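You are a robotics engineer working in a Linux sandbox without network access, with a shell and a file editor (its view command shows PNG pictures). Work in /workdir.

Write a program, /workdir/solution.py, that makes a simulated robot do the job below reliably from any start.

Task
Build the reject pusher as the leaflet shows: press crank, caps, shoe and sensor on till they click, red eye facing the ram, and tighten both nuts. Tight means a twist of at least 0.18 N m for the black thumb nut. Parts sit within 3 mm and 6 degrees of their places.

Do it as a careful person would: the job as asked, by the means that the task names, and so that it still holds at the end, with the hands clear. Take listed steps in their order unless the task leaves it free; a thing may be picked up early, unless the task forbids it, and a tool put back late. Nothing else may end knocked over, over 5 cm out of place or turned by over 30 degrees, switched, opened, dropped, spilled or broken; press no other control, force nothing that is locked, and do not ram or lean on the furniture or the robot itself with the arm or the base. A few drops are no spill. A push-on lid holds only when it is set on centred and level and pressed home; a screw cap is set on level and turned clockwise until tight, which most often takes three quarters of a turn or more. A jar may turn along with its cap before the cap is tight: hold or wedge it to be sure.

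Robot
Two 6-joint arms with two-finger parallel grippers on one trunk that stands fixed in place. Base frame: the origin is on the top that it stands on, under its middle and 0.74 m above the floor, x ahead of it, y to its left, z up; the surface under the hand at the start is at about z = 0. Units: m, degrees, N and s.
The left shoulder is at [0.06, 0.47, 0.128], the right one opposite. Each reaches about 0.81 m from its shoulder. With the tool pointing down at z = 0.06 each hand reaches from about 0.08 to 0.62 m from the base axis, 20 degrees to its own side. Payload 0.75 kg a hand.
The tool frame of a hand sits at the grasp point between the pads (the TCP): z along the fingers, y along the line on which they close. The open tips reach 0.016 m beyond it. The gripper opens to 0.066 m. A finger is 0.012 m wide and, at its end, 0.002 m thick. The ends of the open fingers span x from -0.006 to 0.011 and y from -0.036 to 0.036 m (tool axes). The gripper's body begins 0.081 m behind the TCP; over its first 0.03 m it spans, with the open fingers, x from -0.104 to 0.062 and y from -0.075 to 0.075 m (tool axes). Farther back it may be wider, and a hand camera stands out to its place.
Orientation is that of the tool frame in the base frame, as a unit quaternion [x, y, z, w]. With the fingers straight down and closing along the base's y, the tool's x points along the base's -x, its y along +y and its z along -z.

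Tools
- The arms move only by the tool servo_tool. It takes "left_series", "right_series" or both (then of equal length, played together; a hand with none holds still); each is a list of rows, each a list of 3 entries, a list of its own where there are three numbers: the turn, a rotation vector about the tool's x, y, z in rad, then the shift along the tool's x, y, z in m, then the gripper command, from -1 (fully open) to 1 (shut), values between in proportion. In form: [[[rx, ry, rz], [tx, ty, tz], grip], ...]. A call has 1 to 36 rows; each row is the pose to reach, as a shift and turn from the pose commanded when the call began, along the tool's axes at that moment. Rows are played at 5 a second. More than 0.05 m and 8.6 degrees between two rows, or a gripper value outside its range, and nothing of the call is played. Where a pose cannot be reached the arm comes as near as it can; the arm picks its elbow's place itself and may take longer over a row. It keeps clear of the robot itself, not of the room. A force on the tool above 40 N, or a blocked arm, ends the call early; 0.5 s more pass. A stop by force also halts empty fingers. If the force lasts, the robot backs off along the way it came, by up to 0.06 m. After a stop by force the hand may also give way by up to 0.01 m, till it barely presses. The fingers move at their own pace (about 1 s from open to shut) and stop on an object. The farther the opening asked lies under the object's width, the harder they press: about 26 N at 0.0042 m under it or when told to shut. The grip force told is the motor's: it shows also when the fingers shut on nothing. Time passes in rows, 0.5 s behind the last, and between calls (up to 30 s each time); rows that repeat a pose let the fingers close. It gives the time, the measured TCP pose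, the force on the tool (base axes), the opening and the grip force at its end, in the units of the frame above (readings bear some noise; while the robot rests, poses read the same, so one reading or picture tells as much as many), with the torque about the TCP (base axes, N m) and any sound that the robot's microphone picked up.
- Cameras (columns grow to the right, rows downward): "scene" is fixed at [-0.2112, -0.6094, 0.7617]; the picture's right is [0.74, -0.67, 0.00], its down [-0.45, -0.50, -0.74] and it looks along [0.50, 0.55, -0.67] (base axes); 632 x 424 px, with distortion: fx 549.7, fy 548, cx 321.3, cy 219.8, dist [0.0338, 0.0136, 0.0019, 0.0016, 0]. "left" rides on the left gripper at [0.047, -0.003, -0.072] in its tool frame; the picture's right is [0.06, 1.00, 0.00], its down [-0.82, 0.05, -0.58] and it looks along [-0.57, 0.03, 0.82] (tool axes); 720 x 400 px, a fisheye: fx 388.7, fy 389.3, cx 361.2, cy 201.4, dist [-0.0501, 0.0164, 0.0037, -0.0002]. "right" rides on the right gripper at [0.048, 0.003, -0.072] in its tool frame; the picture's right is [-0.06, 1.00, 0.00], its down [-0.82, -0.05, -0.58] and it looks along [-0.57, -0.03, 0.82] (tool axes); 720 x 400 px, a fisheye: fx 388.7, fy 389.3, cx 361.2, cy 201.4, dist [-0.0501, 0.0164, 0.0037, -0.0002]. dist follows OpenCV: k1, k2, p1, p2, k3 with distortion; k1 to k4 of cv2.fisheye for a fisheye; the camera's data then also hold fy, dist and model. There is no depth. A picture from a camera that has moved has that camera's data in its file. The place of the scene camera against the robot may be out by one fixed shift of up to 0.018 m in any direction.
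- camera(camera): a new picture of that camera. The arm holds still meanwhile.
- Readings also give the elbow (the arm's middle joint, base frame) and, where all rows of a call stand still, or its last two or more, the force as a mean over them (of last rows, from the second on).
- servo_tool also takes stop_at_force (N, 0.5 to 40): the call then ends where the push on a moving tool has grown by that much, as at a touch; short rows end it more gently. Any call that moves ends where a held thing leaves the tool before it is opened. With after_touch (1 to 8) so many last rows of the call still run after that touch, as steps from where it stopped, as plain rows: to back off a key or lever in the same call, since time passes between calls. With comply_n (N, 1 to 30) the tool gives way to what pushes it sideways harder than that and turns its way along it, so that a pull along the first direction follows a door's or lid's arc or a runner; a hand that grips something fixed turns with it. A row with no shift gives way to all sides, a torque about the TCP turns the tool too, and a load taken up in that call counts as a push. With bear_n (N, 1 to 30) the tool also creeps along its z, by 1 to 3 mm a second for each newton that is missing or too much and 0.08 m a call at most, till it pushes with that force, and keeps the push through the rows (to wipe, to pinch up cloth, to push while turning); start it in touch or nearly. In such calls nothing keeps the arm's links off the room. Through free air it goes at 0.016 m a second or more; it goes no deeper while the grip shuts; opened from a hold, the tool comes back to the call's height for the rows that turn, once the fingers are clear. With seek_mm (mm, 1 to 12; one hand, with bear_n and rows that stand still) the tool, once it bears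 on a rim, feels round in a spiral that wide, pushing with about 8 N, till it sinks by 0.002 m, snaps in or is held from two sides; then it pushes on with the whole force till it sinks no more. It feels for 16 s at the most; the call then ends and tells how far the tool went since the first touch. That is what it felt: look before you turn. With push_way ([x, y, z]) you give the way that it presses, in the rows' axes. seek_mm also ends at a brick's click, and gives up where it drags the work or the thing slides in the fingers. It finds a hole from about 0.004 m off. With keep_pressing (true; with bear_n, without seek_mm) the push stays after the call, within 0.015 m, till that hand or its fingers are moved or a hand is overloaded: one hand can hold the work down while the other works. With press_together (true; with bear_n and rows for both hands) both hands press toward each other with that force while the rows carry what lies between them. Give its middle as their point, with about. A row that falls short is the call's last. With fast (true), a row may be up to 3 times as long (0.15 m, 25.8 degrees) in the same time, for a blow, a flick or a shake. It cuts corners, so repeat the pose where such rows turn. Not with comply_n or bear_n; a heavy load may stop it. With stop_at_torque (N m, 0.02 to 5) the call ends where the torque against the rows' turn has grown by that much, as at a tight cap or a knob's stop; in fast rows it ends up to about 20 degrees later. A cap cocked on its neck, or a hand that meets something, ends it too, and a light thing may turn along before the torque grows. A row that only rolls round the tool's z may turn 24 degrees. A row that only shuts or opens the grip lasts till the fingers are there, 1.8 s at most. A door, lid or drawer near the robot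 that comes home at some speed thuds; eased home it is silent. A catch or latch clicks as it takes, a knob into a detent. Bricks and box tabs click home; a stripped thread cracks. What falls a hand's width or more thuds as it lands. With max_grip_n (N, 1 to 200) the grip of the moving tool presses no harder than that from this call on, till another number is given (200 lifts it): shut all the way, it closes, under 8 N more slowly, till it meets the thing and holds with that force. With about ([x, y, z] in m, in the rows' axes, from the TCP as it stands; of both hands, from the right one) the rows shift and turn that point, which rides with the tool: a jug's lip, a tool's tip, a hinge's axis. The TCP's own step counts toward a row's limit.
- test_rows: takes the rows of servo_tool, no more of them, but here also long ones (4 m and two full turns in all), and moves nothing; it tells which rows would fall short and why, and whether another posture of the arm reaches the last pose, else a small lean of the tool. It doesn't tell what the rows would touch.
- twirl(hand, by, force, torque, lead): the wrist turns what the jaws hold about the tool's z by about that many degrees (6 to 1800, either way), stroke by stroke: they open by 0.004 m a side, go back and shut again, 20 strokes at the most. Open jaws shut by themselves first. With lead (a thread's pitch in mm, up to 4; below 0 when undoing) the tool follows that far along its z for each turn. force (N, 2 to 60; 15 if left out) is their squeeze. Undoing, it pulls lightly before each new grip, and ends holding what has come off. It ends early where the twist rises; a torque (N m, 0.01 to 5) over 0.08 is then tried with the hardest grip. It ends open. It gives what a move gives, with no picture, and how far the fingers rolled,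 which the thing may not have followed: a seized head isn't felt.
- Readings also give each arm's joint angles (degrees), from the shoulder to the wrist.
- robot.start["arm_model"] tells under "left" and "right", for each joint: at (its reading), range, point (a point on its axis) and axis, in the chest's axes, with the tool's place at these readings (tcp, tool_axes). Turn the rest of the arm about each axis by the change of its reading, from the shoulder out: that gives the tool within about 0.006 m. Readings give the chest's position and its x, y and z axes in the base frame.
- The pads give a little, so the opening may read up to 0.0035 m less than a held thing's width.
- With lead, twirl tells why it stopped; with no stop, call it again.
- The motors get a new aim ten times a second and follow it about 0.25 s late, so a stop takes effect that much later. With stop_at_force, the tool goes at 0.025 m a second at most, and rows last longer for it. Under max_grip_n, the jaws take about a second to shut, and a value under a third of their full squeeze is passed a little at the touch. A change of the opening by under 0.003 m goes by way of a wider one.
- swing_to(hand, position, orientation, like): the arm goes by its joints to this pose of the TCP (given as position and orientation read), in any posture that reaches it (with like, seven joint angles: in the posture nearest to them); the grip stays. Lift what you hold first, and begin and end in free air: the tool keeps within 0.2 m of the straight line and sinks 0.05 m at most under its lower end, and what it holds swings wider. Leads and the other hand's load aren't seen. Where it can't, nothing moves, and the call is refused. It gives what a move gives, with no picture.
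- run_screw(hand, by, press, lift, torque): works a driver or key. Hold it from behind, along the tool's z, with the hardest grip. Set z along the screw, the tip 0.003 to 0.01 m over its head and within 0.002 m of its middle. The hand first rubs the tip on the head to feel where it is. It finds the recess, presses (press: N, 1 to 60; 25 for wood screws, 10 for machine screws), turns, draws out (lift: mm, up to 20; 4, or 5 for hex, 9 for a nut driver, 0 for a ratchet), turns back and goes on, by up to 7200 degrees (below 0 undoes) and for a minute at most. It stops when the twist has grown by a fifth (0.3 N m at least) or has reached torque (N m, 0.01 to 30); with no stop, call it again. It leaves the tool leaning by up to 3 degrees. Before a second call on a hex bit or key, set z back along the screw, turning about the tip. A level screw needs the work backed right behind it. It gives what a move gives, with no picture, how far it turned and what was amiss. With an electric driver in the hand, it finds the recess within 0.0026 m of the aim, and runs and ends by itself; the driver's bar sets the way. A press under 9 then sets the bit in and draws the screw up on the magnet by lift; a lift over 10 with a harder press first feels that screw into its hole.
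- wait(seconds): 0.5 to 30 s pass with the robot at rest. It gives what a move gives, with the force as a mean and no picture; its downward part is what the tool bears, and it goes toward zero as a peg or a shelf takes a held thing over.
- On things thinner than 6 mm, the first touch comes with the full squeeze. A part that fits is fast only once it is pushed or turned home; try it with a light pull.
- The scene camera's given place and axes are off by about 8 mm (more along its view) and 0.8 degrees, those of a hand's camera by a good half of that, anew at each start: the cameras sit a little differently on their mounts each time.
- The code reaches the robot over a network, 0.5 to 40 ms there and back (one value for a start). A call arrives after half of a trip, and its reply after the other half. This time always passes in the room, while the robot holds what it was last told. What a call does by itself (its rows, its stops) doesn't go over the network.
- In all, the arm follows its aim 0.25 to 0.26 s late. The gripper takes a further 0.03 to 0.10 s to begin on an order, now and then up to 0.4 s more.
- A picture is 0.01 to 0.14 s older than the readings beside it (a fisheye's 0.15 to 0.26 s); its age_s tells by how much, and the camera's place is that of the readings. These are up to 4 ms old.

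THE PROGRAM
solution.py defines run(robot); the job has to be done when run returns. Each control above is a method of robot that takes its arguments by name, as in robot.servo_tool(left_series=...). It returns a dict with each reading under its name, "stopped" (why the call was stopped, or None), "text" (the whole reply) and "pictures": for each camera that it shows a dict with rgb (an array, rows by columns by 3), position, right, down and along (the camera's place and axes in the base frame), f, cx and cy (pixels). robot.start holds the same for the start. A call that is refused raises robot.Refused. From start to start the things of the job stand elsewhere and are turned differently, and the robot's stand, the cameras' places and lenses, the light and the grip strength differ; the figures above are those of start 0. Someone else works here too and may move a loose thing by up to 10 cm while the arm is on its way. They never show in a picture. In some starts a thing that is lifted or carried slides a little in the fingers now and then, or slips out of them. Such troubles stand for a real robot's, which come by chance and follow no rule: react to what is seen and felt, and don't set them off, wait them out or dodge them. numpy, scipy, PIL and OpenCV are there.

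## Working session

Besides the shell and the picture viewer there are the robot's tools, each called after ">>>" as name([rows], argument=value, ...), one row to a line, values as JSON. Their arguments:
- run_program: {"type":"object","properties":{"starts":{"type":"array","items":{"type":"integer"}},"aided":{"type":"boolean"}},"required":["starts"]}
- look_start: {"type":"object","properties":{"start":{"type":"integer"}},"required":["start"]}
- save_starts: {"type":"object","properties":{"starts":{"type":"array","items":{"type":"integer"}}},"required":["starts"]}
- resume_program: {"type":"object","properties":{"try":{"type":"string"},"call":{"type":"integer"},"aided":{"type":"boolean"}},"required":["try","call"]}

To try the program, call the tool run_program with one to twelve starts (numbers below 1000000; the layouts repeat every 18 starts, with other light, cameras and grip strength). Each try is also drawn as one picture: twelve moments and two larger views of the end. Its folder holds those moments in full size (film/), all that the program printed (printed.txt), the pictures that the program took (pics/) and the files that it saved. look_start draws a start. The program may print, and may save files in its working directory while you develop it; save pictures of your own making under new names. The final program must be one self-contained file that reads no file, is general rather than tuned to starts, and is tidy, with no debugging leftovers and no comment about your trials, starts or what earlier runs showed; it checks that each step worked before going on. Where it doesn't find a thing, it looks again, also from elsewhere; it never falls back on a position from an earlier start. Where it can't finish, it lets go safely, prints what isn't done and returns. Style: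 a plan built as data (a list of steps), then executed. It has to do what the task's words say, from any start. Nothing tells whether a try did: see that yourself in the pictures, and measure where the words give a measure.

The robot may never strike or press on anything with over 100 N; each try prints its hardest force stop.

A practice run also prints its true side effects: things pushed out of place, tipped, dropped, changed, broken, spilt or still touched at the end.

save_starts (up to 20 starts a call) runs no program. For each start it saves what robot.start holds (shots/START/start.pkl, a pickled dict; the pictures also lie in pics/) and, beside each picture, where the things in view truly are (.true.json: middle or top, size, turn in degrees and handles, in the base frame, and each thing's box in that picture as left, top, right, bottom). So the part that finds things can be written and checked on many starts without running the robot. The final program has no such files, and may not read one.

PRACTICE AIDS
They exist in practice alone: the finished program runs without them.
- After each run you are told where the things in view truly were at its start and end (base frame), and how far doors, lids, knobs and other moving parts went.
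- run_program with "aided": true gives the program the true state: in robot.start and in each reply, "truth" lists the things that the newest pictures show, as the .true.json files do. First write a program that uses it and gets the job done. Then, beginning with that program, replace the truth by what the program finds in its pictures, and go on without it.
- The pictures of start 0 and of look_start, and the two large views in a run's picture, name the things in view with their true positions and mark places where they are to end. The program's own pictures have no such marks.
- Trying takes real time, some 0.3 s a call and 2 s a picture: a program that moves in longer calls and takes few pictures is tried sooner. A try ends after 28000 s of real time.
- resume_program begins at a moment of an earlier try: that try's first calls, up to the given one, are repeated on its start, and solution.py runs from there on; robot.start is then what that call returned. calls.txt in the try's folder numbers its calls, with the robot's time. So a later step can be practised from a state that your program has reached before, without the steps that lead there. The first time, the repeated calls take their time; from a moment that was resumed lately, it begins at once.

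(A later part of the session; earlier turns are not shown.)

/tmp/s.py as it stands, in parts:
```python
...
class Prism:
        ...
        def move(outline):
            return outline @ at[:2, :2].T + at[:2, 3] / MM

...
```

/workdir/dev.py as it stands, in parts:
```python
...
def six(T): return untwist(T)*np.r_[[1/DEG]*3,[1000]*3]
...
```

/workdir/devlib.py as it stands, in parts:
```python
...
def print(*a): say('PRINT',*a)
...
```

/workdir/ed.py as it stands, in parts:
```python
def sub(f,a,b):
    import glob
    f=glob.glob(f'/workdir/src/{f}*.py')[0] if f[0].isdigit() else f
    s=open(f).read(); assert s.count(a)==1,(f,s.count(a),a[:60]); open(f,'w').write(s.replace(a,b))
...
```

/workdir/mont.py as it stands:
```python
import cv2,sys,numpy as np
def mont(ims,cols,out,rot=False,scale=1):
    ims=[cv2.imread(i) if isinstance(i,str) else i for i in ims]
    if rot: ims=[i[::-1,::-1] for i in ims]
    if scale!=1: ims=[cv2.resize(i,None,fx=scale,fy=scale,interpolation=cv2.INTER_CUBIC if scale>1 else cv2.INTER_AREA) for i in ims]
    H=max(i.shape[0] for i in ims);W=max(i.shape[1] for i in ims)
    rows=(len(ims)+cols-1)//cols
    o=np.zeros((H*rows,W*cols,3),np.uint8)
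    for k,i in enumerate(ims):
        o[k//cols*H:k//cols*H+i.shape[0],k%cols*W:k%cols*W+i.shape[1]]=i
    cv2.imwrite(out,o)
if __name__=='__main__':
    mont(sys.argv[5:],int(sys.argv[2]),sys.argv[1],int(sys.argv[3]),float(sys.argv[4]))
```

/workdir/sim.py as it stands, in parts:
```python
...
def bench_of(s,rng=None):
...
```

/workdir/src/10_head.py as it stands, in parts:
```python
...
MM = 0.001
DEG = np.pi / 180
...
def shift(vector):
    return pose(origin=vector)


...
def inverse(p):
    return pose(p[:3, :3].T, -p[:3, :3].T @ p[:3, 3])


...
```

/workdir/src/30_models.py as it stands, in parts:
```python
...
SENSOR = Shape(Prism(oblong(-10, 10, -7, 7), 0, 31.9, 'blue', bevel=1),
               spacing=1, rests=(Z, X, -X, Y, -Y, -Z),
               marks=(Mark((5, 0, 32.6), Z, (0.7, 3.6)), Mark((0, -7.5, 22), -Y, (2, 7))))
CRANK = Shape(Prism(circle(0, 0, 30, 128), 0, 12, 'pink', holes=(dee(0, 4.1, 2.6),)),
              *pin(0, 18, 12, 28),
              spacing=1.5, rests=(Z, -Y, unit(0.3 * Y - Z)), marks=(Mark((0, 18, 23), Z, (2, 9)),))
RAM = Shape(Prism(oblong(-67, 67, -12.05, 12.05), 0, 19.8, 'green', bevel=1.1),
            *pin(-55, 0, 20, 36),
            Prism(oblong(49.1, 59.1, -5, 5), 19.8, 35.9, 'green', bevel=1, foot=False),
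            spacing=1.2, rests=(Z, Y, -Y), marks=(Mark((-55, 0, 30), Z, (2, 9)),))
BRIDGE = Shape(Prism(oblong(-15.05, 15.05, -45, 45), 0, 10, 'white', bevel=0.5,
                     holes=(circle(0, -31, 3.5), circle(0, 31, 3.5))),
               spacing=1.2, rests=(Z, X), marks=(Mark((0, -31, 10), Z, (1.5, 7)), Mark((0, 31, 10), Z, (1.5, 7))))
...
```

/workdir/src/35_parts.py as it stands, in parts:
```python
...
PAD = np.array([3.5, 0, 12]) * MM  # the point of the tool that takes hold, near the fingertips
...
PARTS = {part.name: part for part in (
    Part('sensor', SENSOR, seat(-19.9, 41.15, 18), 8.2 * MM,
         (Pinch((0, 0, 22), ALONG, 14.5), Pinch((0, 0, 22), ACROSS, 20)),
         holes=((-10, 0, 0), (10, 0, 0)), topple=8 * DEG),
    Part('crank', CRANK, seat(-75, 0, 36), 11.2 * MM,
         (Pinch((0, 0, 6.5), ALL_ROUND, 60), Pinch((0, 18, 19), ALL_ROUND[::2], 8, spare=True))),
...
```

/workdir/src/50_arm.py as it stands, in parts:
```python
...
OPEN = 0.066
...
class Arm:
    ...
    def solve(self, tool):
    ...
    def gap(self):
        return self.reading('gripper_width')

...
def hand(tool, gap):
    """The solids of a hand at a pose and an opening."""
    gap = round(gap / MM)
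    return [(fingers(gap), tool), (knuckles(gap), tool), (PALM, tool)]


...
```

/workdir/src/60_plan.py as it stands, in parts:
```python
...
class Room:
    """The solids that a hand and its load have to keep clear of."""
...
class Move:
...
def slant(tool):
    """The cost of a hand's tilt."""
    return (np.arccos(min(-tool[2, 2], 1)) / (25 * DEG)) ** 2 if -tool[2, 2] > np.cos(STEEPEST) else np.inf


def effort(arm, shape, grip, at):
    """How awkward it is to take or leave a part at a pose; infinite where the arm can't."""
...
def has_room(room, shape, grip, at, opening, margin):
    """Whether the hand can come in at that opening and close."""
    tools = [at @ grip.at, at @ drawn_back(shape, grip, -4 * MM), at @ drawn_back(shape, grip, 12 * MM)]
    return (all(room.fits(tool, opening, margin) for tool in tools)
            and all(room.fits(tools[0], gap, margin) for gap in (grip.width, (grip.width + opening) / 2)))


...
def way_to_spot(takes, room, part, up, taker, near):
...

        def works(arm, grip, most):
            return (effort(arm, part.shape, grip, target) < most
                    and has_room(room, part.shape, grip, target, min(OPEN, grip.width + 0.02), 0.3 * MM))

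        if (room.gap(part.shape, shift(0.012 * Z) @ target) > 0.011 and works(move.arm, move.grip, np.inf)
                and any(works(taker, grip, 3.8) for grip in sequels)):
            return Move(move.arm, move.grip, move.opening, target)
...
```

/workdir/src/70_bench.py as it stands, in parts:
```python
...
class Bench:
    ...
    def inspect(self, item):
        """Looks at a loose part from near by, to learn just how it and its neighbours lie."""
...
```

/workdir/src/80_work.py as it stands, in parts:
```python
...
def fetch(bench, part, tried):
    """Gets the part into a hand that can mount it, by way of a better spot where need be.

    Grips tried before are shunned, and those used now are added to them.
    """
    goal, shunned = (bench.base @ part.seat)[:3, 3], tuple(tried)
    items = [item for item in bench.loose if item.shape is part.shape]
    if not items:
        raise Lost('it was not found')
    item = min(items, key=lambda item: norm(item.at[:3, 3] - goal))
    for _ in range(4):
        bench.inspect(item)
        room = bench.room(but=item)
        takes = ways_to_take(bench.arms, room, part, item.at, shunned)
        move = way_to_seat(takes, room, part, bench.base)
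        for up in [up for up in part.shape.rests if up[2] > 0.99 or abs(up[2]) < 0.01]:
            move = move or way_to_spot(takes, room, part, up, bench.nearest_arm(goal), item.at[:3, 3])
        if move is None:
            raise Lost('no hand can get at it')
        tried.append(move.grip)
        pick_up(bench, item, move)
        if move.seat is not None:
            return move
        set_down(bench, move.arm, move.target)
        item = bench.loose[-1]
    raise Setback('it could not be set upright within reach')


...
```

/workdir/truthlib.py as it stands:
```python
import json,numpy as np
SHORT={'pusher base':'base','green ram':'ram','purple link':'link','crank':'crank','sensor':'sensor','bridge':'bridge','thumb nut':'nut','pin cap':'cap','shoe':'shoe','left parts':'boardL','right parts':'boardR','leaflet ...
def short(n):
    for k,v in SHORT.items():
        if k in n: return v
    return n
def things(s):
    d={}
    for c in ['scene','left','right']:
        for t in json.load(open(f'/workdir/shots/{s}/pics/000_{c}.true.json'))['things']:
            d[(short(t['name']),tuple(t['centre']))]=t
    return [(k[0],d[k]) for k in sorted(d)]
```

```bash
cd /workdir && cat devlib.py sim.py dbg.py lg.sh ed.py rec.py
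```

```text
# ---- dev helpers
import pickle, time, sys, traceback
cv2.setNumThreads(1); import resource
LOG=open('log.txt','w'); REC=[]; DEV={'calls':0,'t':0,'truth':{}}
np.set_printoptions(precision=1,suppress=True,linewidth=220)
def say(*a,**k): LOG.write(f"[{DEV['calls']}|{DEV['t']:.0f}s|p{len(REC)-1}] "+' '.join(map(str,a))+'\n'); LOG.flush()
def print(*a): say('PRINT',*a)
def extra(r): return [l[:150] for l in r['text'].split('\n') if l and not l.startswith(('left_','right_','chest','time_s','hardest press','stops so far')) and 'joints allow' not in l]
def six(T): return untwist(T)*np.r_[[1/DEG]*3,[1000]*3]
MOT=[]
def save(): pickle.dump(REC,open('log.pkl','wb')); pickle.dump(MOT,open('mot.pkl','wb'))
def sname(sh): return next((k for k,v in globals().items() if v is sh),'BASE' if sh.paint=='plate' else '?')
def hook(owner,name,after=None,before=None):
    f=getattr(owner,name) if owner else globals()[name]
    def g(*a,**k):
        def safe(h,*a,**k):
            try: h and h(*a,**k)
            except Exception: say('HOOK',traceback.format_exc()[-200:])
        safe(before,*a,**k)
        r=f(*a,**k)
        safe(after,r,*a,**k)
        return r
    g.__name__=name
    setattr(owner,name,g) if owner else globals().__setitem__(name,g)
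class Spy:
    def __init__(s,r): s.r=r; s.start=r.start; s.Refused=r.Refused
    def __getattr__(s,n):
        def f(**k):
            DEV['calls']+=1; r=getattr(s.r,n)(**k); DEV['t']=r.get('time_s') or DEV['t']
            if n=='camera': DEV['pic']=(DEV['calls'],k['camera'],{a:b for a,b in r['pictures'][k['camera']].items() if a!='rgb'},r.get('truth'))
            elif extra(r): say('  ~',*set(extra(r)))
            return r
        return f
def _look(v,a):
    c,side,pic,truth=DEV['pic']; v.idx=len(REC)
    tag=[f.name for f in traceback.extract_stack() if f.name in('look_round','survey','inspect','pick_up','set_down','put_on','confirm','lay_in','screw_down')]
    REC.append(dict(call=c,side=side,pic=pic,truth=truth,gains=a.gains,place=v.place,tool=a.tool,gap=a.gap,joints=a.joints,tag=tag[-1] if tag else '',fits=[]))
hook(Arm,'look',_look)
def _pre(a,path,free=True): DEV['aim']=(np.array(path[-1])-a.offsets,free,len(path))
hook(Arm,'follow',None,_pre)
def _play0(a,commands,**k): DEV['before']=(a.joints,a.command,DEV['t'])
def _play(r,a,commands,**k):
    MOT.append(dict(call=DEV['calls'],side=a.side,q0=DEV['before'][0],c0=DEV['before'][1],dt=DEV['t']-DEV['before'][2],cmds=np.array(commands),q=a.joints,aim=DEV.pop('aim',None),slack=a.slack.copy(),sag=a.sag.copy(),F=a.reading('wrist_force'),T=a.reading('torque'),load=a.load and sname(a.load[0]),who=[f.name for f in traceback.extract_stack() if f.name!='g'][-5:-1]))
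hook(Arm,'play',_play,_play0)
def solids(o): return [(sname(s),at) for s,at in o]
def _meas(f,b,a,part):
    for r in REC[-2:]: r['fits'].append((sname(part.shape),r['fits'][0][1]@f.at,f.score,None,[]))
    say('  SEAT',part.name,f'score {f.score:.2f} n{f.count}',six(inverse(part.seat)@f.at),'clicked',a.clicked)
hook(Bench,'measure',_meas)
def _refit(f,shape,at,view,firm,span,others=(),if_moved=None):
    REC[view.idx]['fits'].append((sname(shape),f.at,f.score,at,solids(others))); say('    refit',sname(shape),f'{f.score:.2f} n{f.count}',six(inverse(at)@f.at))
hook(None,'refit',_refit)
def _ident(f,shape,foot,views,span,others=(),yaw=0,rests=None):
    if sys._getframe(3).f_code.co_name=='search': return
    for v in views: REC[v.idx]['fits'].append((sname(shape),f.at,f.score,None,solids(others)))
    if views: REC[views[-1].idx]['ident']=(sname(shape),foot,[v.idx for v in views],solids(others),yaw)
    say('  identify',sname(shape),f'{f.score:.2f} marks {marked(shape,f.at,views):.2f} tilt {between(f.at[:3,2],Z)/DEG:.0f} yaw {heading(f.at[:3,0])/DEG:.0f}',carry(f.at,shape.middle)*1000,f'foot {carry(f.at,shape.points)[:,2].min()*1000:.1f}',len(views))
hook(None,'identify',_ident)
def _cal(r,b,shots):
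    for a,j,v in shots: REC[v.idx]['place']=v.place; REC[v.idx]['tool']=v.place@inverse(a.mount)
    say('cal',*[a.offsets/DEG for a in b.arms],six(b.base)[2:5])
hook(Bench,'calibrate',_cal)
hook(Bench,'take_stock',lambda r,b,v: say('stock',*[f'{sname(i.shape)}{(carry(i.at,i.shape.middle)*1000).round().astype(int)}' for i in b.loose],len(b.boards),'boards; base',six(b.base)[2:5]))
hook(None,'pick_up',lambda r,b,i,m: say('  held',six(m.arm.load[1]@m.grip.at),'gap',m.arm.gap,m.arm.reading('gripper_force')),
     lambda b,i,m: say(' pick',m.arm.side,f'w{m.grip.width*1000:.0f} open{m.opening*1000:.0f} lean{m.grip.lean/DEG:.0f} cost{m.grip.cost:.1f}','q',m.arm.solve(i.at@m.grip.at)/DEG,'->','seat' if m.seat is not None else m.target[:3,3]*1000,m.arm.solve(m.target@m.grip.at)/DEG))
hook(Arm,'lower',lambda r,a,g: say('  lowered; left',(a.tool[:3,3]-g[:3,3])*1000,'F',a.reading('wrist_force')),lambda a,g: say('  lower from',(a.tool[:3,3]-g[:3,3])*1000))
hook(Arm,'push',lambda r,a,F: F and say('  push',F,f'z {a.tool[2,3]*1000:.1f}',a.reading('wrist_force')))
hook(Arm,'roll',lambda r,a,by,**k: a.grip>.9 and say('    roll',f'{by/DEG:.0f} to {a.joints[5]/DEG:.0f}',a.tool[:3,3]*1000,a.reading('wrist_force'),a.reading('torque')[2],a.gap))
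hook(Arm,'settle',lambda r,a,g,w,*k: r or say('    UNSETTLED',six(inverse(g)@a.tool)))
def _state(robot,bench,action,name):
    say('STEP',name,f'cpu {time.process_time():.0f} rss {resource.getrusage(0).ru_maxrss>>10}',time.strftime('%H:%M:%S')); save()
    st=dict(arms=[{k:v for k,v in a.__dict__.items() if k not in('robot','reply','load')} for a in bench.arms],base=bench.base,mounted=bench.mounted,boards=[at for s,at in bench.boards],
            leaflet=[(s.most[1]*2000,at) for s,at in bench.leaflet],loose=[(sname(i.shape),i.at) for i in bench.loose],name=name,replies=[{k:v for k,v in a.reply.items() if k not in('pictures','truth')} for a in bench.arms])
    pickle.dump(st,open(f"state_{DEV['calls']}.pkl",'wb'))
hook(None,'attempt',None,_state)
hook(None,'free_hands',None,lambda b:(say('free_hands'),save()))
RESUME=None
def _init(r,b,robot):
    if RESUME:
        st=pickle.loads(bytes.fromhex(RESUME))
        for a,d,rep in zip(b.arms,st['arms'],st['replies']): a.__dict__.update(d); a.reply=rep
        b.stale=False; b.base,b.mounted,b.boards=st['base'],tuple(st['mounted']),[(BOARD,at) for at in st['boards']]
        b.leaflet=[(leaflet(w),at) for w,at in st['leaflet']]; b.loose=[Loose(globals()[n],at) for n,at in st['loose']]
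        del PLAN[:[s[1] for s in PLAN].index(st['name'])]
hook(Bench,'__init__',_init)
_run=run
def run(robot):
    try: _run(Spy(robot))
    except Exception: say('CRASH',traceback.format_exc()[-900:])
    say('END',f'cpu {time.process_time():.0f}'); save()
# offline check of the planner on the true layouts (tilted parts as identified in runs)
from dev import *
from truthlib import things
import os
SH=dict(sensor=SENSOR,crank=CRANK,ram=RAM,bridge=BRIDGE,nut=NUT,link=LINK,cap=CAP,shoe=SHOE)
def tpose(t): return shift([*t['centre'][:2],max(0,t['foot_top_z'][0])])@turn(Z*t['yaw']*DEG)
def teleport(self,path,free=True): self.joints=np.array(path[-1]); self.rows=getattr(self,'rows',0)+len(path)
Arm.follow=teleport
def box_mid(sh,at): P=carry(at,sh.points); return (P.min(0)+P.max(0))/2
def seen(s):
    for f in glob.glob('runs/0[2-9]*/log.pkl')+glob.glob('runs/019*/log.pkl'):
        if int(re.findall(r'start(\d+)',f)[0])%18==s%18:
            for r in pickle.load(open(f,'rb')):
                if 'ident' in r and r['fits'][0][2]>.55: yield r['fits'][0][:2]
def bench_of(s,rng=None):
    b=Bench(Fake(pickle.load(open(f'shots/{s}/start.pkl','rb')))); T=things(s); T=T if len(T)==14 else things(s+18); S=list(seen(s))
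    for n,t in T:
        at=tpose(t)
        if n=='base': b.base=at
        elif n=='leaflet': b.leaflet=[(leaflet(436),at@turn(Z*90*DEG)@shift([-.0965,0,0]))]
        elif n.startswith('board'): b.boards.append((BOARD,at))
        else:
            sh=SH[n]; real=[a for k,a in S if k==n.upper() and norm(box_mid(sh,a)-t['centre'])<.015 and abs(between(a[:3,2],Z)/DEG-t['tilt'])<6]
            if real: at=shift(t['centre']-box_mid(sh,real[0]))@real[0]
            else:
                up=Z if t['tilt']<40 else carry(turn(X*t['tilt']*DEG*(-1 if n=='ram' else 1)),Z)
                at=sh.laid(up,t['yaw']*DEG,at[:3,3]+Z*(.008 if 0<t['tilt']<40 else 0))
            if rng: at=shift(rng.normal(0,[1.5,1.5,.7])*MM)@turned(at,rng.normal(0,1,3)*DEG*(1 if t['tilt'] else Z))
            b.loose.append(Loose(sh,at))
    for a in b.arms: a.joints=a.solve(a.home); a.reply=dict(a.reply)
    return b
def setgap(a,g): a.reply[a.side+'_gripper_width']=min(OPEN,g)
def tl(T): return round(between(T[:3,2],-Z)/DEG)
if __name__=='__main__':
  rng=np.random.default_rng(int(sys.argv[2])) if len(sys.argv)>2 else None
  for s in eval(sys.argv[1]):
    b=bench_of(s,rng); line=f'{s}:'; t0=time.time()
    for part in PARTS.values():
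        goal=(b.base@part.seat)[:3,3]; item=min((i for i in b.loose if i.shape is part.shape),key=lambda i:norm(i.at[:3,3]-goal)); line+=' | '+part.name.split()[-1]
        try:
          for k in range(4):
            mid=carry(item.at,part.shape.middle); a=b.nearest_arm(mid); V=viewpoints(a,b.room(),mid,.135+.6*part.shape.radius,3)
            for v in V: b.go(a,v)
            R=[unit(mid-(v@a.mount)[:3,3]) for v in V]; spread=max([between(p,q) for p in R for q in R],default=0)/DEG
            if spread<40: line+=f' (v{len(V)} {spread:.0f})'
            room=b.room(item); takes=ways_to_take(b.arms,room,part,item.at); m=way_to_seat(takes,room,part,b.base)
            for up in [up for up in part.shape.rests if up[2] > 0.99 or abs(up[2]) < 0.01]: m=m or way_to_spot(takes,room,part,up,b.nearest_arm(goal),item.at[:3,3])
            if not m: line+=f' NONE({len(takes)})'; break
            a=m.arm; line+=f' {a.side[0].upper()}'+(f'{tl(item.at@m.grip.at)}/{tl(m.target@m.grip.at)}' if m.grip.lean else '')+('' if m.seat is not None else f'w{m.grip.width*1000:.0f}>{m.target[:2,3]}t{180-tl(m.target)}')
            b.go(a,item.at@drawn_back(part.shape,m.grip,.025)); b.loose.remove(item); a.load=(part.shape,inverse(m.grip.at)); setgap(a,m.grip.width); a.joints=a.nearest(shift(.024*Z)@item.at@m.grip.at)
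            b.go(a,shift(Z*(.022 if m.seat is None else max(CRUISE-part.seat[2,3],part.entry+.02)))@m.target@m.grip.at)
            a.load=None; a.joints=a.nearest(shift(Z*.03*(m.seat is not None))@m.target@drawn_back(part.shape,m.grip,.018)); setgap(a,OPEN)
            if m.seat is not None:
                mid=carry(m.target,part.shape.middle); V=viewpoints(a,b.room(),mid,.14+.6*part.shape.radius,2)
                for v in V: b.go(a,v)
                R=[unit(mid-(v@a.mount)[:3,3]) for v in V]; spread=max([between(p,q) for p in R for q in R],default=0)/DEG
                if spread<35: line+=f' (m{len(V)} {spread:.0f})'
                break
            item=Loose(part.shape,part.shape.laid(Z,0,0*Z)); at=level(m.target,carry(m.target,part.shape.middle)); item.at=shift(-Z*carry(at,part.shape.points)[:,2].min())@at; b.loose.append(item)
        except Setback as e: line+=' ERR '+str(e); a.load=None; a.joints=a.solve(a.home)
        if item in b.loose: b.loose.remove(item)
        b.mounted+=(part.name,)
    print(re.sub(r' \| \w+ [LR](?= \||$)','',line),f'{time.time()-t0:.0f}s',sum(a.rows for a in b.arms)/5,flush=True)
from sim import *
import dev
def names(room,shape,at):
    out=[]
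    for sh,into,_ in room.solids:
        g=Room([(sh,inverse(into))]).gap(shape,at)
        if g<.012: out.append((next((k for k,v in vars(dev).items() if v is sh),'leaflet'),round(g*1000)))
    return out
def why(a,room,goal):
    for nm,j in(('start',a.joints),('end',a.nearest(goal))):
        T=a.forward(j); print(nm,(j/DEG).round(),T[:3,3],norm(T[:3,3]-goal[:3,3]))
        for h in(0,.02,.04,.07,.1):
            U=a.forward(a.nearest(shift(h*Z)@T)); print('   ',h,[names(room,*s) for s in hand(U,a.gap)+([(a.load[0],U@a.load[1])] if a.load else [])])
_w=dev.way_through
def w(a,room,goal):
    try: return _w(a,room,goal)
    except Setback: why(a,room,goal); raise
dev.way_through=w
__name__='__main__'; exec(open('sim.py').read().split("if __name__=='__main__':")[1].replace('\n  ','\n'))
#!/bin/bash
# lg.sh run from to [grep -v pattern]
awk -F'[][|]' -v a=$2 -v b=$3 '$2>=a && $2<=b' /workdir/runs/$1/log.txt | grep -vE "${4:-@@@}" | sed -E 's/ +/ /g; s/\|[0-9]+s//; s/\[ /[/g; s/; the commanded pose is now the measured one//' | cut -c1-170
def sub(f,a,b):
    import glob
    f=glob.glob(f'/workdir/src/{f}*.py')[0] if f[0].isdigit() else f
    s=open(f).read(); assert s.count(a)==1,(f,s.count(a),a[:60]); open(f,'w').write(s.replace(a,b))
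def cut(f,a,b,new):
    """replace from the start of a up to (not including) b"""
    import glob
    f=glob.glob(f'/workdir/src/{f}*.py')[0] if f[0].isdigit() else f
    s=open(f).read(); i=s.index(a); j=s.index(b,i+1) if b else len(s); open(f,'w').write(s[:i]+new+s[j:])
from dev import *
import os
class Run(list):
    def __init__(s,name):
        s.dir=glob.glob(f'/workdir/runs/{name}')[0]; list.__init__(s,pickle.load(open(s.dir+'/log.pkl','rb')))
        s.files=sorted([f for f in glob.glob(s.dir+'/pics/*.png') if not os.path.basename(f).startswith('000')],key=lambda f:int(os.path.basename(f).split('_')[0]))
    def view(s,i):
        r=s[i]; f=s.files[len(s.files)-len(s)+i]
        v=View({**r['pic'],'rgb':cv2.imread(f)[:,:,::-1]},r['place'],r['gains']); v.block(hand(r['tool'],r['gap'])[:2]); return v
def solids(L): return [(globals()[n],at) for n,at in L]
def tile(v,items,centre,half,out=300,text='',gain=1.1,others=()):
    c=np.clip(v.project(centre),half,v.size-half) if centre is not None else v.size/2
    im=draw(v,items,out/2/half,(c[0]-half,c[1]-half,c[0]+half,c[1]+half),gain,others)[::-1,::-1].copy()
    cv2.putText(im,text,(2,12),0,.45,(0,0,255),1); return im
def show(R,idx,half=100,cols=4,out=300,fits=True):
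    ims=[]
    for i in idx:
        r=R[i]; F=[(globals()[f[0]],f[1]) for f in r['fits']]; small=min(F,key=lambda f:f[0].radius) if F else None
        ims.append(tile(R.view(i),F if fits else [],carry(small[1],small[0].middle) if F else None,half,out,f"{i} {r['tag']} "+' '.join(f'{f[2]:.2f}' for f in r['fits'])))
    return ims
if __name__=='__main__':
    R=Run(sys.argv[1])
    if len(sys.argv)==2: print([(i,r['tag']) for i,r in enumerate(R)])
    else:
        a=[eval(a) for a in sys.argv[3:]]; mont(show(R,eval(sys.argv[2]),*a),a[1] if len(a)>1 else 4,'/workdir/v/a.png')
```

```bash
cd /workdir && cat > /tmp/e.py <<'E'
import sys; sys.path.insert(0,'/workdir')
from ed import *
sub('80','    for _ in range(4):\n        bench.inspect(item)','    for _ in range(6):\n        bench.inspect(item)')
sub('60','''        def works(arm, grip, most):
            return (effort(arm, part.shape, grip, target) < most
                    and has_room(room, part.shape, grip, target, min(OPEN, grip.width + 0.02), 0.3 * MM))

        if (room.gap(part.shape, shift(0.012 * Z) @ target) > 0.011 and works(move.arm, move.grip, np.inf)
                and any(works(taker, grip, 3.8) for grip in sequels)):''','''        def works(arm, grip, most, margin):
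            return (effort(arm, part.shape, grip, target) < most
                    and has_room(room, part.shape, grip, target, min(OPEN, grip.width + 0.02), margin))

        if (room.gap(part.shape, shift(0.012 * Z) @ target) > 0.011 and works(move.arm, move.grip, np.inf, 0.3 * MM)
                and any(works(taker, grip, 3.8, 1.5 * MM) for grip in sequels)):''')
E
python /tmp/e.py; cat > /tmp/t.py <<'E'
import sys; sys.path.insert(0,'/workdir')
from sim import *
import dev
b=bench_of(12)
part=PARTS['bridge']; item=[i for i in b.loose if i.shape is BRIDGE][0]
print(six(item.at))
room=b.room(item)
def names(room,shape,at):
    out=[]
    for sh,into,_ in room.solids:
        g=Room([(sh,inverse(into))]).gap(shape,at)
        if g<.012: out.append((next((k for k,v in vars(dev).items() if v is sh),'leaflet'),round(g*1000)))
    return out
for a in b.arms:
  for g in part.grips:
    T=item.at@g.at
    if slant(T)<np.inf and a.side=='right' and g.cost<0.6:
        j=a.solve(T)/DEG
        print(a.side,(g.at@shift(PAD))[:3,3].round(3),round(g.lean/DEG),j.round(),round(effort(a,BRIDGE,g,item.at),1),[[x for x in names(room,*s) if x[0] in('ARM_FOOT','MAST')] for s in hand(T,.038)])
E
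python /tmp/t.py
```

```text
[  -0.   -0.  -88.  170. -375.    0.]
right [0.   0.   0.01] 0 [ 40. -24. 158.  -0.  46.  38.] inf [[('MAST', 3), ('ARM_FOOT', 3), ('ARM_FOOT', -6)], [('ARM_FOOT', 9)], [('ARM_FOOT', -1)]]
right [0.   0.   0.01] 15 [ 58. -33. 165. -19.  41.  69.] inf [[('MAST', 1), ('ARM_FOOT', 1), ('ARM_FOOT', -9)], [('ARM_FOOT', -10)], [('ARM_FOOT', -23)]]
right [0.   0.   0.01] 15 [ 30. -12. 151.   8.  55.  22.] 1.1 [[('MAST', 2), ('ARM_FOOT', 2), ('ARM_FOOT', -3)], [], []]
right [0.   0.   0.01] 30 [ 85. -32. 170. -43.  47. 114.] inf [[('MAST', 1), ('ARM_FOOT', 1), ('ARM_FOOT', -11)], [('ARM_FOOT', -25)], [('ARM_FOOT', -41)]]
right [0.   0.   0.01] 30 [ 24.   0. 143.  12.  66.  15.] 1.5 [[('MAST', 1), ('ARM_FOOT', 1), ('ARM_FOOT', 1)], [], []]
right [0.   0.   0.01] 37 [ 99. -27. 171. -49.  52. 134.] inf [[('MAST', 0), ('ARM_FOOT', 0), ('ARM_FOOT', -13)], [('ARM_FOOT', -30)], [('ARM_FOOT', -44)]]
right [0.   0.   0.01] 37 [ 23.   6. 140.  13.  70.  12.] 2.2 [[('MAST', 1), ('ARM_FOOT', 1), ('ARM_FOOT', 1)], [], []]
right [0.   0.   0.01] 45 [112. -16. 172. -52.  57. 153.] inf [[('MAST', 0), ('ARM_FOOT', 0), ('ARM_FOOT', -14)], [('ARM_FOOT', -31)], [('ARM_FOOT', -43)]]
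right [0.   0.   0.01] 45 [ 21.  12. 136.  14.  76.  10.] 3.2 [[('MAST', 0), ('ARM_FOOT', 0), ('ARM_FOOT', 0)], [], [('MAST', 0), ('ARM_FOOT', 0), ('ARM_FOOT', 0)]]
right [0.   0.   0.01] 53 [123.  -3. 171. -53.  60. 168.] inf [[('MAST', 0), ('ARM_FOOT', 0), ('ARM_FOOT', -14)], [('ARM_FOOT', -31)], [('ARM_FOOT', -51)]]
right [0.   0.   0.01] 53 [ 20.  19. 132.  14.  81.   9.] 4.5 [[('MAST', 0), ('ARM_FOOT', 0), ('ARM_FOOT', 0)], [], [('MAST', -19), ('ARM_FOOT', -19), ('ARM_FOOT', -19)]]
right [0.   0.   0.01] 0 [  42.  -25.  159.   -0.   47. -140.] inf [[('MAST', 3), ('ARM_FOOT', 3), ('ARM_FOOT', -7)], [('ARM_FOOT', 3)], [('ARM_FOOT', -18)]]
right [0.   0.   0.01] 15 [  31.  -14.  151.    9.   56. -157.] inf [[('MAST', 1), ('ARM_FOOT', 1), ('ARM_FOOT', -4)], [], [('ARM_FOOT', -2)]]
right [0.   0.   0.01] 15 [  61.  -34.  166.  -19.   42. -107.] inf [[('MAST', 2), ('ARM_FOOT', 2), ('ARM_FOOT', -10)], [('ARM_FOOT', -15)], [('ARM_FOOT', -30)]]
right [0.   0.   0.01] 30 [  25.   -1.  144.   12.   66. -165.] 2.0 [[('MAST', 1), ('ARM_FOOT', 1), ('ARM_FOOT', -1)], [], []]
right [0.   0.   0.01] 30 [ 89. -31. 170. -42.  48. -62.] inf [[('MAST', 1), ('ARM_FOOT', 1), ('ARM_FOOT', -14)], [('ARM_FOOT', -29)], [('ARM_FOOT', -44)]]
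right [0.   0.   0.01] 37 [  23.    4.  141.   13.   71. -167.] 2.8 [[('MAST', 0), ('ARM_FOOT', 0), ('ARM_FOOT', 0)], [], []]
right [0.   0.   0.01] 37 [103. -24. 172. -48.  52. -42.] inf [[('MAST', 1), ('ARM_FOOT', 1), ('ARM_FOOT', -14)], [('ARM_FOOT', -33)], [('ARM_FOOT', -42)]]
right [0.   0.   0.01] 45 [  21.   11.  137.   14.   76. -169.] inf [[('MAST', 0), ('ARM_FOOT', 0), ('ARM_FOOT', 0)], [], []]
right [0.   0.   0.01] 45 [115. -13. 172. -52.  56. -23.] inf [[('MAST', 0), ('ARM_FOOT', 0), ('ARM_FOOT', -14)], [('ARM_FOOT', -32)], [('MAST', 0), ('ARM_FOOT', 0), ('ARM_FOOT', -45)]]
right [0.   0.   0.01] 53 [  20.   17.  133.   14.   82. -171.] inf [[('MAST', 0), ('ARM_FOOT', 0), ('ARM_FOOT', 0)], [], []]
right [0.   0.   0.01] 53 [124.   0. 171. -53.  58.  -9.] inf [[('MAST', 0), ('ARM_FOOT', 0), ('ARM_FOOT', -14)], [('ARM_FOOT', -31)], [('MAST', -19), ('ARM_FOOT', -19), ('ARM_FOOT', -19)]]
right [ 0.   -0.03  0.01] 0 [ 47. -29. 161.  -0.  48.  45.] inf [[('MAST', 3), ('ARM_FOOT', 3), ('ARM_FOOT', -14)], [('ARM_FOOT', -12)], [('ARM_FOOT', -20)]]
right [ 0.   -0.03  0.01] 15 [ 70. -37. 167. -19.  46.  81.] inf [[('MAST', 1), ('ARM_FOOT', 1), ('ARM_FOOT', -14)], [('ARM_FOOT', -28)], [('ARM_FOOT', -30)]]
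right [ 0.   -0.03  0.01] 15 [ 34. -17. 154.  10.  55.  26.] inf [[('MAST', 2), ('ARM_FOOT', 2), ('ARM_FOOT', -14)], [('ARM_FOOT', 1)], [('ARM_FOOT', 0)]]
right [ 0.   -0.03  0.01] 30 [101. -32. 170. -38.  54. 125.] inf [[('MAST', 1), ('ARM_FOOT', 1), ('ARM_FOOT', -14)], [('ARM_FOOT', -40)], [('ARM_FOOT', -45)]]
right [ 0.   -0.03  0.01] 30 [ 27.  -3. 148.  13.  64.  16.] 1.7 [[('MAST', 1), ('ARM_FOOT', 1), ('ARM_FOOT', -14)], [('ARM_FOOT', 4)], []]
right [ 0.   -0.03  0.01] 37 [114. -25. 170. -41.  58. 142.] inf [[('MAST', 0), ('ARM_FOOT', 0), ('ARM_FOOT', -14)], [('ARM_FOOT', -41)], [('ARM_FOOT', -44)]]
right [ 0.   -0.03  0.01] 37 [ 25.   3. 144.  14.  68.  13.] 2.3 [[('MAST', 1), ('ARM_FOOT', 1), ('ARM_FOOT', -14)], [('ARM_FOOT', 3)], []]
right [ 0.   -0.03  0.01] 45 [125. -13. 170. -43.  60. 157.] inf [[('MAST', 0), ('ARM_FOOT', 0), ('ARM_FOOT', -14)], [('ARM_FOOT', -41)], [('ARM_FOOT', -43)]]
right [ 0.   -0.03  0.01] 45 [ 23.   9. 141.  15.  73.  11.] 3.3 [[('MAST', 0), ('ARM_FOOT', 0), ('ARM_FOOT', -14)], [('ARM_FOOT', 1)], [('MAST', 0), ('ARM_FOOT', 0), ('ARM_FOOT', 0)]]
right [ 0.   -0.03  0.01] 53 [133.  -1. 168. -43.  62. 169.] inf [[('MAST', 0), ('ARM_FOOT', 0), ('ARM_FOOT', -14)], [('ARM_FOOT', -41)], [('ARM_FOOT', -42)]]
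right [ 0.   -0.03  0.01] 53 [ 21.  16. 137.  16.  78.   9.] 4.5 [[('MAST', 0), ('ARM_FOOT', 0), ('ARM_FOOT', -14)], [('ARM_FOOT', 0)], [('MAST', -19), ('ARM_FOOT', -19), ('ARM_FOOT', -19)]]
right [ 0.   -0.03  0.01] 0 [  49.  -30.  162.   -0.   49. -133.] inf [[('MAST', 3), ('ARM_FOOT', 3), ('ARM_FOOT', -14)], [('ARM_FOOT', -18)], [('ARM_FOOT', -20)]]
right [ 0.   -0.03  0.01] 15 [  35.  -18.  155.   10.   56. -153.] inf [[('MAST', 1), ('ARM_FOOT', 1), ('ARM_FOOT', -14)], [('ARM_FOOT', -5)], [('ARM_FOOT', -10)]]
right [ 0.   -0.03  0.01] 15 [ 74. -37. 167. -20.  47. -95.] inf [[('MAST', 2), ('ARM_FOOT', 2), ('ARM_FOOT', -14)], [('ARM_FOOT', -32)], [('ARM_FOOT', -32)]]
right [ 0.   -0.03  0.01] 30 [  27.   -5.  148.   14.   65. -163.] 2.1 [[('MAST', 1), ('ARM_FOOT', 1), ('ARM_FOOT', -14)], [('ARM_FOOT', 6)], [('ARM_FOOT', 5)]]
right [ 0.   -0.03  0.01] 30 [105. -30. 170. -37.  54. -51.] inf [[('MAST', 1), ('ARM_FOOT', 1), ('ARM_FOOT', -14)], [('ARM_FOOT', -41)], [('ARM_FOOT', -45)]]
right [ 0.   -0.03  0.01] 37 [  25.    1.  145.   15.   69. -166.] 2.9 [[('MAST', 0), ('ARM_FOOT', 0), ('ARM_FOOT', -14)], [('ARM_FOOT', 3)], [('ARM_FOOT', 11)]]
right [ 0.   -0.03  0.01] 37 [117. -22. 170. -41.  57. -35.] inf [[('MAST', 1), ('ARM_FOOT', 1), ('ARM_FOOT', -14)], [('ARM_FOOT', -41)], [('ARM_FOOT', -45)]]
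right [ 0.   -0.03  0.01] 45 [  23.    8.  142.   15.   74. -169.] inf [[('MAST', 0), ('ARM_FOOT', 0), ('ARM_FOOT', -14)], [('ARM_FOOT', 2)], []]
right [ 0.   -0.03  0.01] 45 [127. -11. 170. -42.  59. -20.] inf [[('MAST', 0), ('ARM_FOOT', 0), ('ARM_FOOT', -14)], [('ARM_FOOT', -41)], [('MAST', 0), ('ARM_FOOT', 0), ('ARM_FOOT', -45)]]
right [ 0.   -0.03  0.01] 53 [  22.   15.  138.   16.   79. -171.] inf [[('MAST', 0), ('ARM_FOOT', 0), ('ARM_FOOT', -14)], [('ARM_FOOT', 1)], []]
right [ 0.   -0.03  0.01] 53 [134.   2. 168. -43.  60.  -9.] inf [[('MAST', 0), ('ARM_FOOT', 0), ('ARM_FOOT', -14)], [('ARM_FOOT', -40)], [('MAST', -19), ('ARM_FOOT', -19), ('ARM_FOOT', -19)]]
right [0.   0.03 0.01] 0 [ 35. -19. 154.  -0.  45.  33.] inf [[('MAST', 3), ('ARM_FOOT', 3), ('ARM_FOOT', 3)], [], []]
right [0.   0.03 0.01] 15 [ 48. -28. 162. -18.  37.  60.] inf [[('MAST', 1), ('ARM_FOOT', 1), ('ARM_FOOT', 1)], [('ARM_FOOT', 12)], [('ARM_FOOT', -5)]]
right [0.   0.03 0.01] 15 [ 27.  -8. 146.   8.  56.  20.] 0.7 [[('MAST', 2), ('ARM_FOOT', 2), ('ARM_FOOT', 2)], [], []]
right [0.   0.03 0.01] 30 [ 71. -30. 169. -47.  40. 105.] inf [[('MAST', 1), ('ARM_FOOT', 1), ('ARM_FOOT', -3)], [('ARM_FOOT', -5)], [('ARM_FOOT', -29)]]
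right [0.   0.03 0.01] 30 [ 22.   4. 138.  11.  67.  13.] 1.4 [[('MAST', 1), ('ARM_FOOT', 1), ('ARM_FOOT', 1)], [], []]
right [0.   0.03 0.01] 37 [ 83. -26. 171. -57.  45. 127.] inf [[('MAST', 0), ('ARM_FOOT', 0), ('ARM_FOOT', -5)], [('ARM_FOOT', -11)], [('ARM_FOOT', -38)]]
right [0.   0.03 0.01] 37 [ 21.   9. 135.  12.  72.  12.] 2.2 [[('MAST', 1), ('ARM_FOOT', 1), ('ARM_FOOT', 1)], [], []]
right [0.   0.03 0.01] 45 [ 98. -17. 173. -63.  52. 149.] inf [[('MAST', 0), ('ARM_FOOT', 0), ('ARM_FOOT', -8)], [('ARM_FOOT', -18)], [('ARM_FOOT', -43)]]
right [0.   0.03 0.01] 45 [ 19.  15. 131.  12.  78.  10.] 3.2 [[('MAST', 0), ('ARM_FOOT', 0), ('ARM_FOOT', 0)], [], [('MAST', 0), ('ARM_FOOT', 0), ('ARM_FOOT', 0)]]
right [0.   0.03 0.01] 53 [109.  -4. 173. -65.  57. 168.] inf [[('MAST', 0), ('ARM_FOOT', 0), ('ARM_FOOT', -12)], [('ARM_FOOT', -20)], [('ARM_FOOT', -50)]]
right [0.   0.03 0.01] 53 [ 18.  21. 127.  13.  84.   9.] 4.5 [[('MAST', 0), ('ARM_FOOT', 0), ('ARM_FOOT', 0)], [], [('MAST', -19), ('ARM_FOOT', -19), ('ARM_FOOT', -19)]]
right [0.   0.03 0.01] 0 [  36.  -21.  155.   -0.   45. -146.] inf [[('MAST', 3), ('ARM_FOOT', 3), ('ARM_FOOT', 3)], [], [('ARM_FOOT', -17)]]
right [0.   0.03 0.01] 15 [  28.  -10.  147.    8.   56. -159.] 1.0 [[('MAST', 1), ('ARM_FOOT', 1), ('ARM_FOOT', 1)], [], [('ARM_FOOT', 3)]]
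right [0.   0.03 0.01] 15 [  51.  -29.  163.  -19.   37. -117.] inf [[('MAST', 2), ('ARM_FOOT', 2), ('ARM_FOOT', 0)], [('ARM_FOOT', 6)], [('ARM_FOOT', -29)]]
right [0.   0.03 0.01] 30 [  23.    2.  139.   11.   67. -166.] 2.0 [[('MAST', 1), ('ARM_FOOT', 1), ('ARM_FOOT', 1)], [], []]
right [0.   0.03 0.01] 30 [ 74. -30. 170. -47.  40. -71.] inf [[('MAST', 1), ('ARM_FOOT', 1), ('ARM_FOOT', -6)], [('ARM_FOOT', -10)], [('ARM_FOOT', -32)]]
right [0.   0.03 0.01] 37 [  21.    7.  136.   12.   73. -168.] inf [[('MAST', 0), ('ARM_FOOT', 0), ('ARM_FOOT', 0)], [], []]
right [0.   0.03 0.01] 37 [ 87. -25. 172. -57.  46. -49.] inf [[('MAST', 1), ('ARM_FOOT', 1), ('ARM_FOOT', -9)], [('ARM_FOOT', -16)], [('ARM_FOOT', -40)]]
right [0.   0.03 0.01] 45 [  20.   14.  132.   13.   79. -170.] inf [[('MAST', 0), ('ARM_FOOT', 0), ('ARM_FOOT', 0)], [], []]
right [0.   0.03 0.01] 45 [101. -14. 173. -63.  52. -27.] inf [[('MAST', 0), ('ARM_FOOT', 0), ('ARM_FOOT', -12)], [('ARM_FOOT', -22)], [('MAST', 0), ('ARM_FOOT', 0), ('ARM_FOOT', -45)]]
right [0.   0.03 0.01] 53 [  19.   20.  128.   13.   84. -171.] inf [[('MAST', 0), ('ARM_FOOT', 0), ('ARM_FOOT', 0)], [], []]
right [0.   0.03 0.01] 53 [112.  -0. 173. -65.  56.  -9.] inf [[('MAST', 0), ('ARM_FOOT', 0), ('ARM_FOOT', -14)], [('ARM_FOOT', -20)], [('MAST', -19), ('ARM_FOOT', -19), ('ARM_FOOT', -19)]]
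```

```bash
cd /workdir && cat > /tmp/t.py <<'E'
import sys; sys.path.insert(0,'/workdir')
from sim import *
import dev
b=bench_of(12)
b.loose=[i for i in b.loose if i.shape not in (SENSOR,CRANK,RAM)]
part=PARTS['bridge']; item=[i for i in b.loose if i.shape is BRIDGE][0]
nm=lambda sh: next((k for k,v in vars(dev).items() if v is sh),'leaflet')
print([(nm(i.shape),six(i.at)[2:5]) for i in b.loose],[six(a)[2:5] for _,a in b.boards])
room=b.room(item)
def names(room,shape,at):
    out=[]
    for sh,into,_ in room.solids:
        g=Room([(sh,inverse(into))]).gap(shape,at)
        if g<min(.012,Room([]).gap(shape,at)-1e-4): out.append((nm(sh),round(g*1000,1)))
    return out
for a in b.arms:
  for g in part.grips:
    T=item.at@g.at
    if effort(a,BRIDGE,g,item.at)<3 and a.side=='right':
        j=a.solve(T)/DEG
        print((g.at@shift(PAD))[:3,3]*1000,round(g.lean/DEG),j.round(),round(effort(a,BRIDGE,g,item.at),1),[names(room,*s) for s in hand(T,.038)])
E
python /tmp/t.py
```

```text
[('BRIDGE', array([ -88.,  170., -375.])), ('CAP', array([  68.,  174., -119.])), ('CAP', array([ -55.,  192., -316.])), ('LINK', array([-90., 303., 266.])), ('NUT', array([  79.,  134., -285.])), ('NUT', array([ -63.,  242., -236.])), ('SHOE', array([ 172.,  345., -181.]))] [array([-90., 263., 314.]), array([ -90.,  263., -246.])]
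[0.  0.  6.5] 15 [ 30. -12. 151.   8.  55.  22.] 1.1 [[('ARM_FOOT', np.float64(-2.7)), ('BOARD', np.float64(0.8))], [], []]
[0. 0. 9.] 15 [ 30. -13. 150.   8.  56.  22.] 1.1 [[('ARM_FOOT', np.float64(-2.3)), ('BOARD', np.float64(1.6))], [], []]
[0.  0.  6.5] 30 [ 24.   0. 143.  12.  66.  15.] 1.5 [[('ARM_FOOT', np.float64(0.7)), ('BOARD', np.float64(-0.5))], [], []]
[0. 0. 9.] 30 [ 24.  -0. 143.  12.  66.  15.] 1.5 [[('ARM_FOOT', np.float64(0.9)), ('BOARD', np.float64(0.8))], [], []]
[0.  0.  6.5] 37 [ 23.   6. 140.  13.  70.  12.] 2.2 [[('BOARD', np.float64(-1.3))], [('CAP', np.float64(11.8))], [('BOARD', np.float64(9.5))]]
[0. 0. 9.] 37 [ 23.   5. 140.  13.  71.  12.] 2.2 [[('ARM_FOOT', np.float64(2.4)), ('BOARD', np.float64(-0.0))], [], [('BOARD', np.float64(11.3))]]
[0.  0.  6.5] 30 [  25.   -1.  144.   12.   66. -165.] 2.0 [[('ARM_FOOT', np.float64(-1.0)), ('BOARD', np.float64(0.3))], [], []]
[0. 0. 9.] 30 [  25.   -2.  144.   12.   67. -165.] 2.0 [[('ARM_FOOT', np.float64(-0.6)), ('BOARD', np.float64(1.4))], [], []]
[0.  0.  6.5] 37 [  23.    4.  141.   13.   71. -167.] 2.8 [[('BOARD', np.float64(-0.5))], [('CAP', np.float64(11.7))], []]
[0. 0. 9.] 37 [  23.    4.  140.   13.   71. -167.] 2.8 [[('ARM_FOOT', np.float64(0.9)), ('BOARD', np.float64(0.7))], [], []]
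[  0.  -25.    6.5] 30 [ 27.  -3. 148.  13.  64.  16.] 1.7 [[('ARM_FOOT', np.float64(-14.1))], [('ARM_FOOT', np.float64(4.2)), ('CAP', np.float64(10.3))], []]
[  0. -25.   9.] 30 [ 27.  -4. 147.  13.  65.  16.] 1.7 [[('ARM_FOOT', np.float64(-14.1))], [('ARM_FOOT', np.float64(6.3))], []]
[  0.  -25.    6.5] 37 [ 25.   3. 144.  14.  68.  13.] 2.3 [[('ARM_FOOT', np.float64(-14.5))], [('ARM_FOOT', np.float64(2.7)), ('CAP', np.float64(6.5))], [('BOARD', np.float64(9.6))]]
[  0. -25.   9.] 37 [ 25.   2. 144.  14.  69.  13.] 2.3 [[('ARM_FOOT', np.float64(-14.4))], [('ARM_FOOT', np.float64(4.9)), ('CAP', np.float64(7.9))], [('BOARD', np.float64(11.3))]]
[  0.  -25.    6.5] 30 [  27.   -5.  148.   14.   65. -163.] 2.1 [[('ARM_FOOT', np.float64(-14.4))], [('ARM_FOOT', np.float64(6.3))], [('ARM_FOOT', np.float64(4.9))]]
[  0. -25.   9.] 30 [  27.   -6.  148.   14.   66. -163.] 2.1 [[('ARM_FOOT', np.float64(-14.2))], [('ARM_FOOT', np.float64(8.1))], [('ARM_FOOT', np.float64(4.9))]]
[  0.  -25.    6.5] 37 [  25.    1.  145.   15.   69. -166.] 2.9 [[('ARM_FOOT', np.float64(-14.1))], [('ARM_FOOT', np.float64(3.5)), ('CAP', np.float64(9.7))], [('ARM_FOOT', np.float64(11.3))]]
[  0. -25.   9.] 37 [  25.    0.  145.   15.   70. -166.] 2.9 [[('ARM_FOOT', np.float64(-14.2))], [('ARM_FOOT', np.float64(4.3)), ('CAP', np.float64(11.2))], [('ARM_FOOT', np.float64(11.3))]]
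[ 0.  25.   6.5] 15 [ 27.  -8. 146.   8.  56.  20.] 0.7 [[('BOARD', np.float64(-0.8))], [], []]
[ 0. 25.  9.] 15 [ 27.  -9. 146.   8.  56.  20.] 0.7 [[('BOARD', np.float64(0.2))], [], []]
[ 0.  25.   6.5] 30 [ 22.   4. 138.  11.  67.  13.] 1.4 [[('BOARD', np.float64(-1.4))], [], []]
[ 0. 25.  9.] 30 [ 22.   3. 138.  11.  68.  14.] 1.4 [[('BOARD', np.float64(-0.4))], [], []]
[ 0.  25.   6.5] 37 [ 21.   9. 135.  12.  72.  12.] 2.2 [[('BOARD', np.float64(-1.8))], [], [('BOARD', np.float64(9.5))]]
[ 0. 25.  9.] 37 [ 21.   9. 135.  12.  73.  12.] 2.2 [[('BOARD', np.float64(-0.8))], [], [('BOARD', np.float64(11.3))]]
[ 0.  25.   6.5] 15 [  28.  -10.  147.    8.   56. -159.] 1.0 [[('BOARD', np.float64(-0.8))], [], [('ARM_FOOT', np.float64(2.9))]]
[ 0. 25.  9.] 15 [  28.  -10.  147.    8.   57. -159.] 1.0 [[('BOARD', np.float64(0.3))], [], [('ARM_FOOT', np.float64(5.1))]]
[ 0.  25.   6.5] 30 [  23.    2.  139.   11.   67. -166.] 2.0 [[('BOARD', np.float64(-1.3))], [], []]
[ 0. 25.  9.] 30 [  23.    2.  139.   11.   68. -166.] 2.0 [[('BOARD', np.float64(-0.4))], [], []]
```

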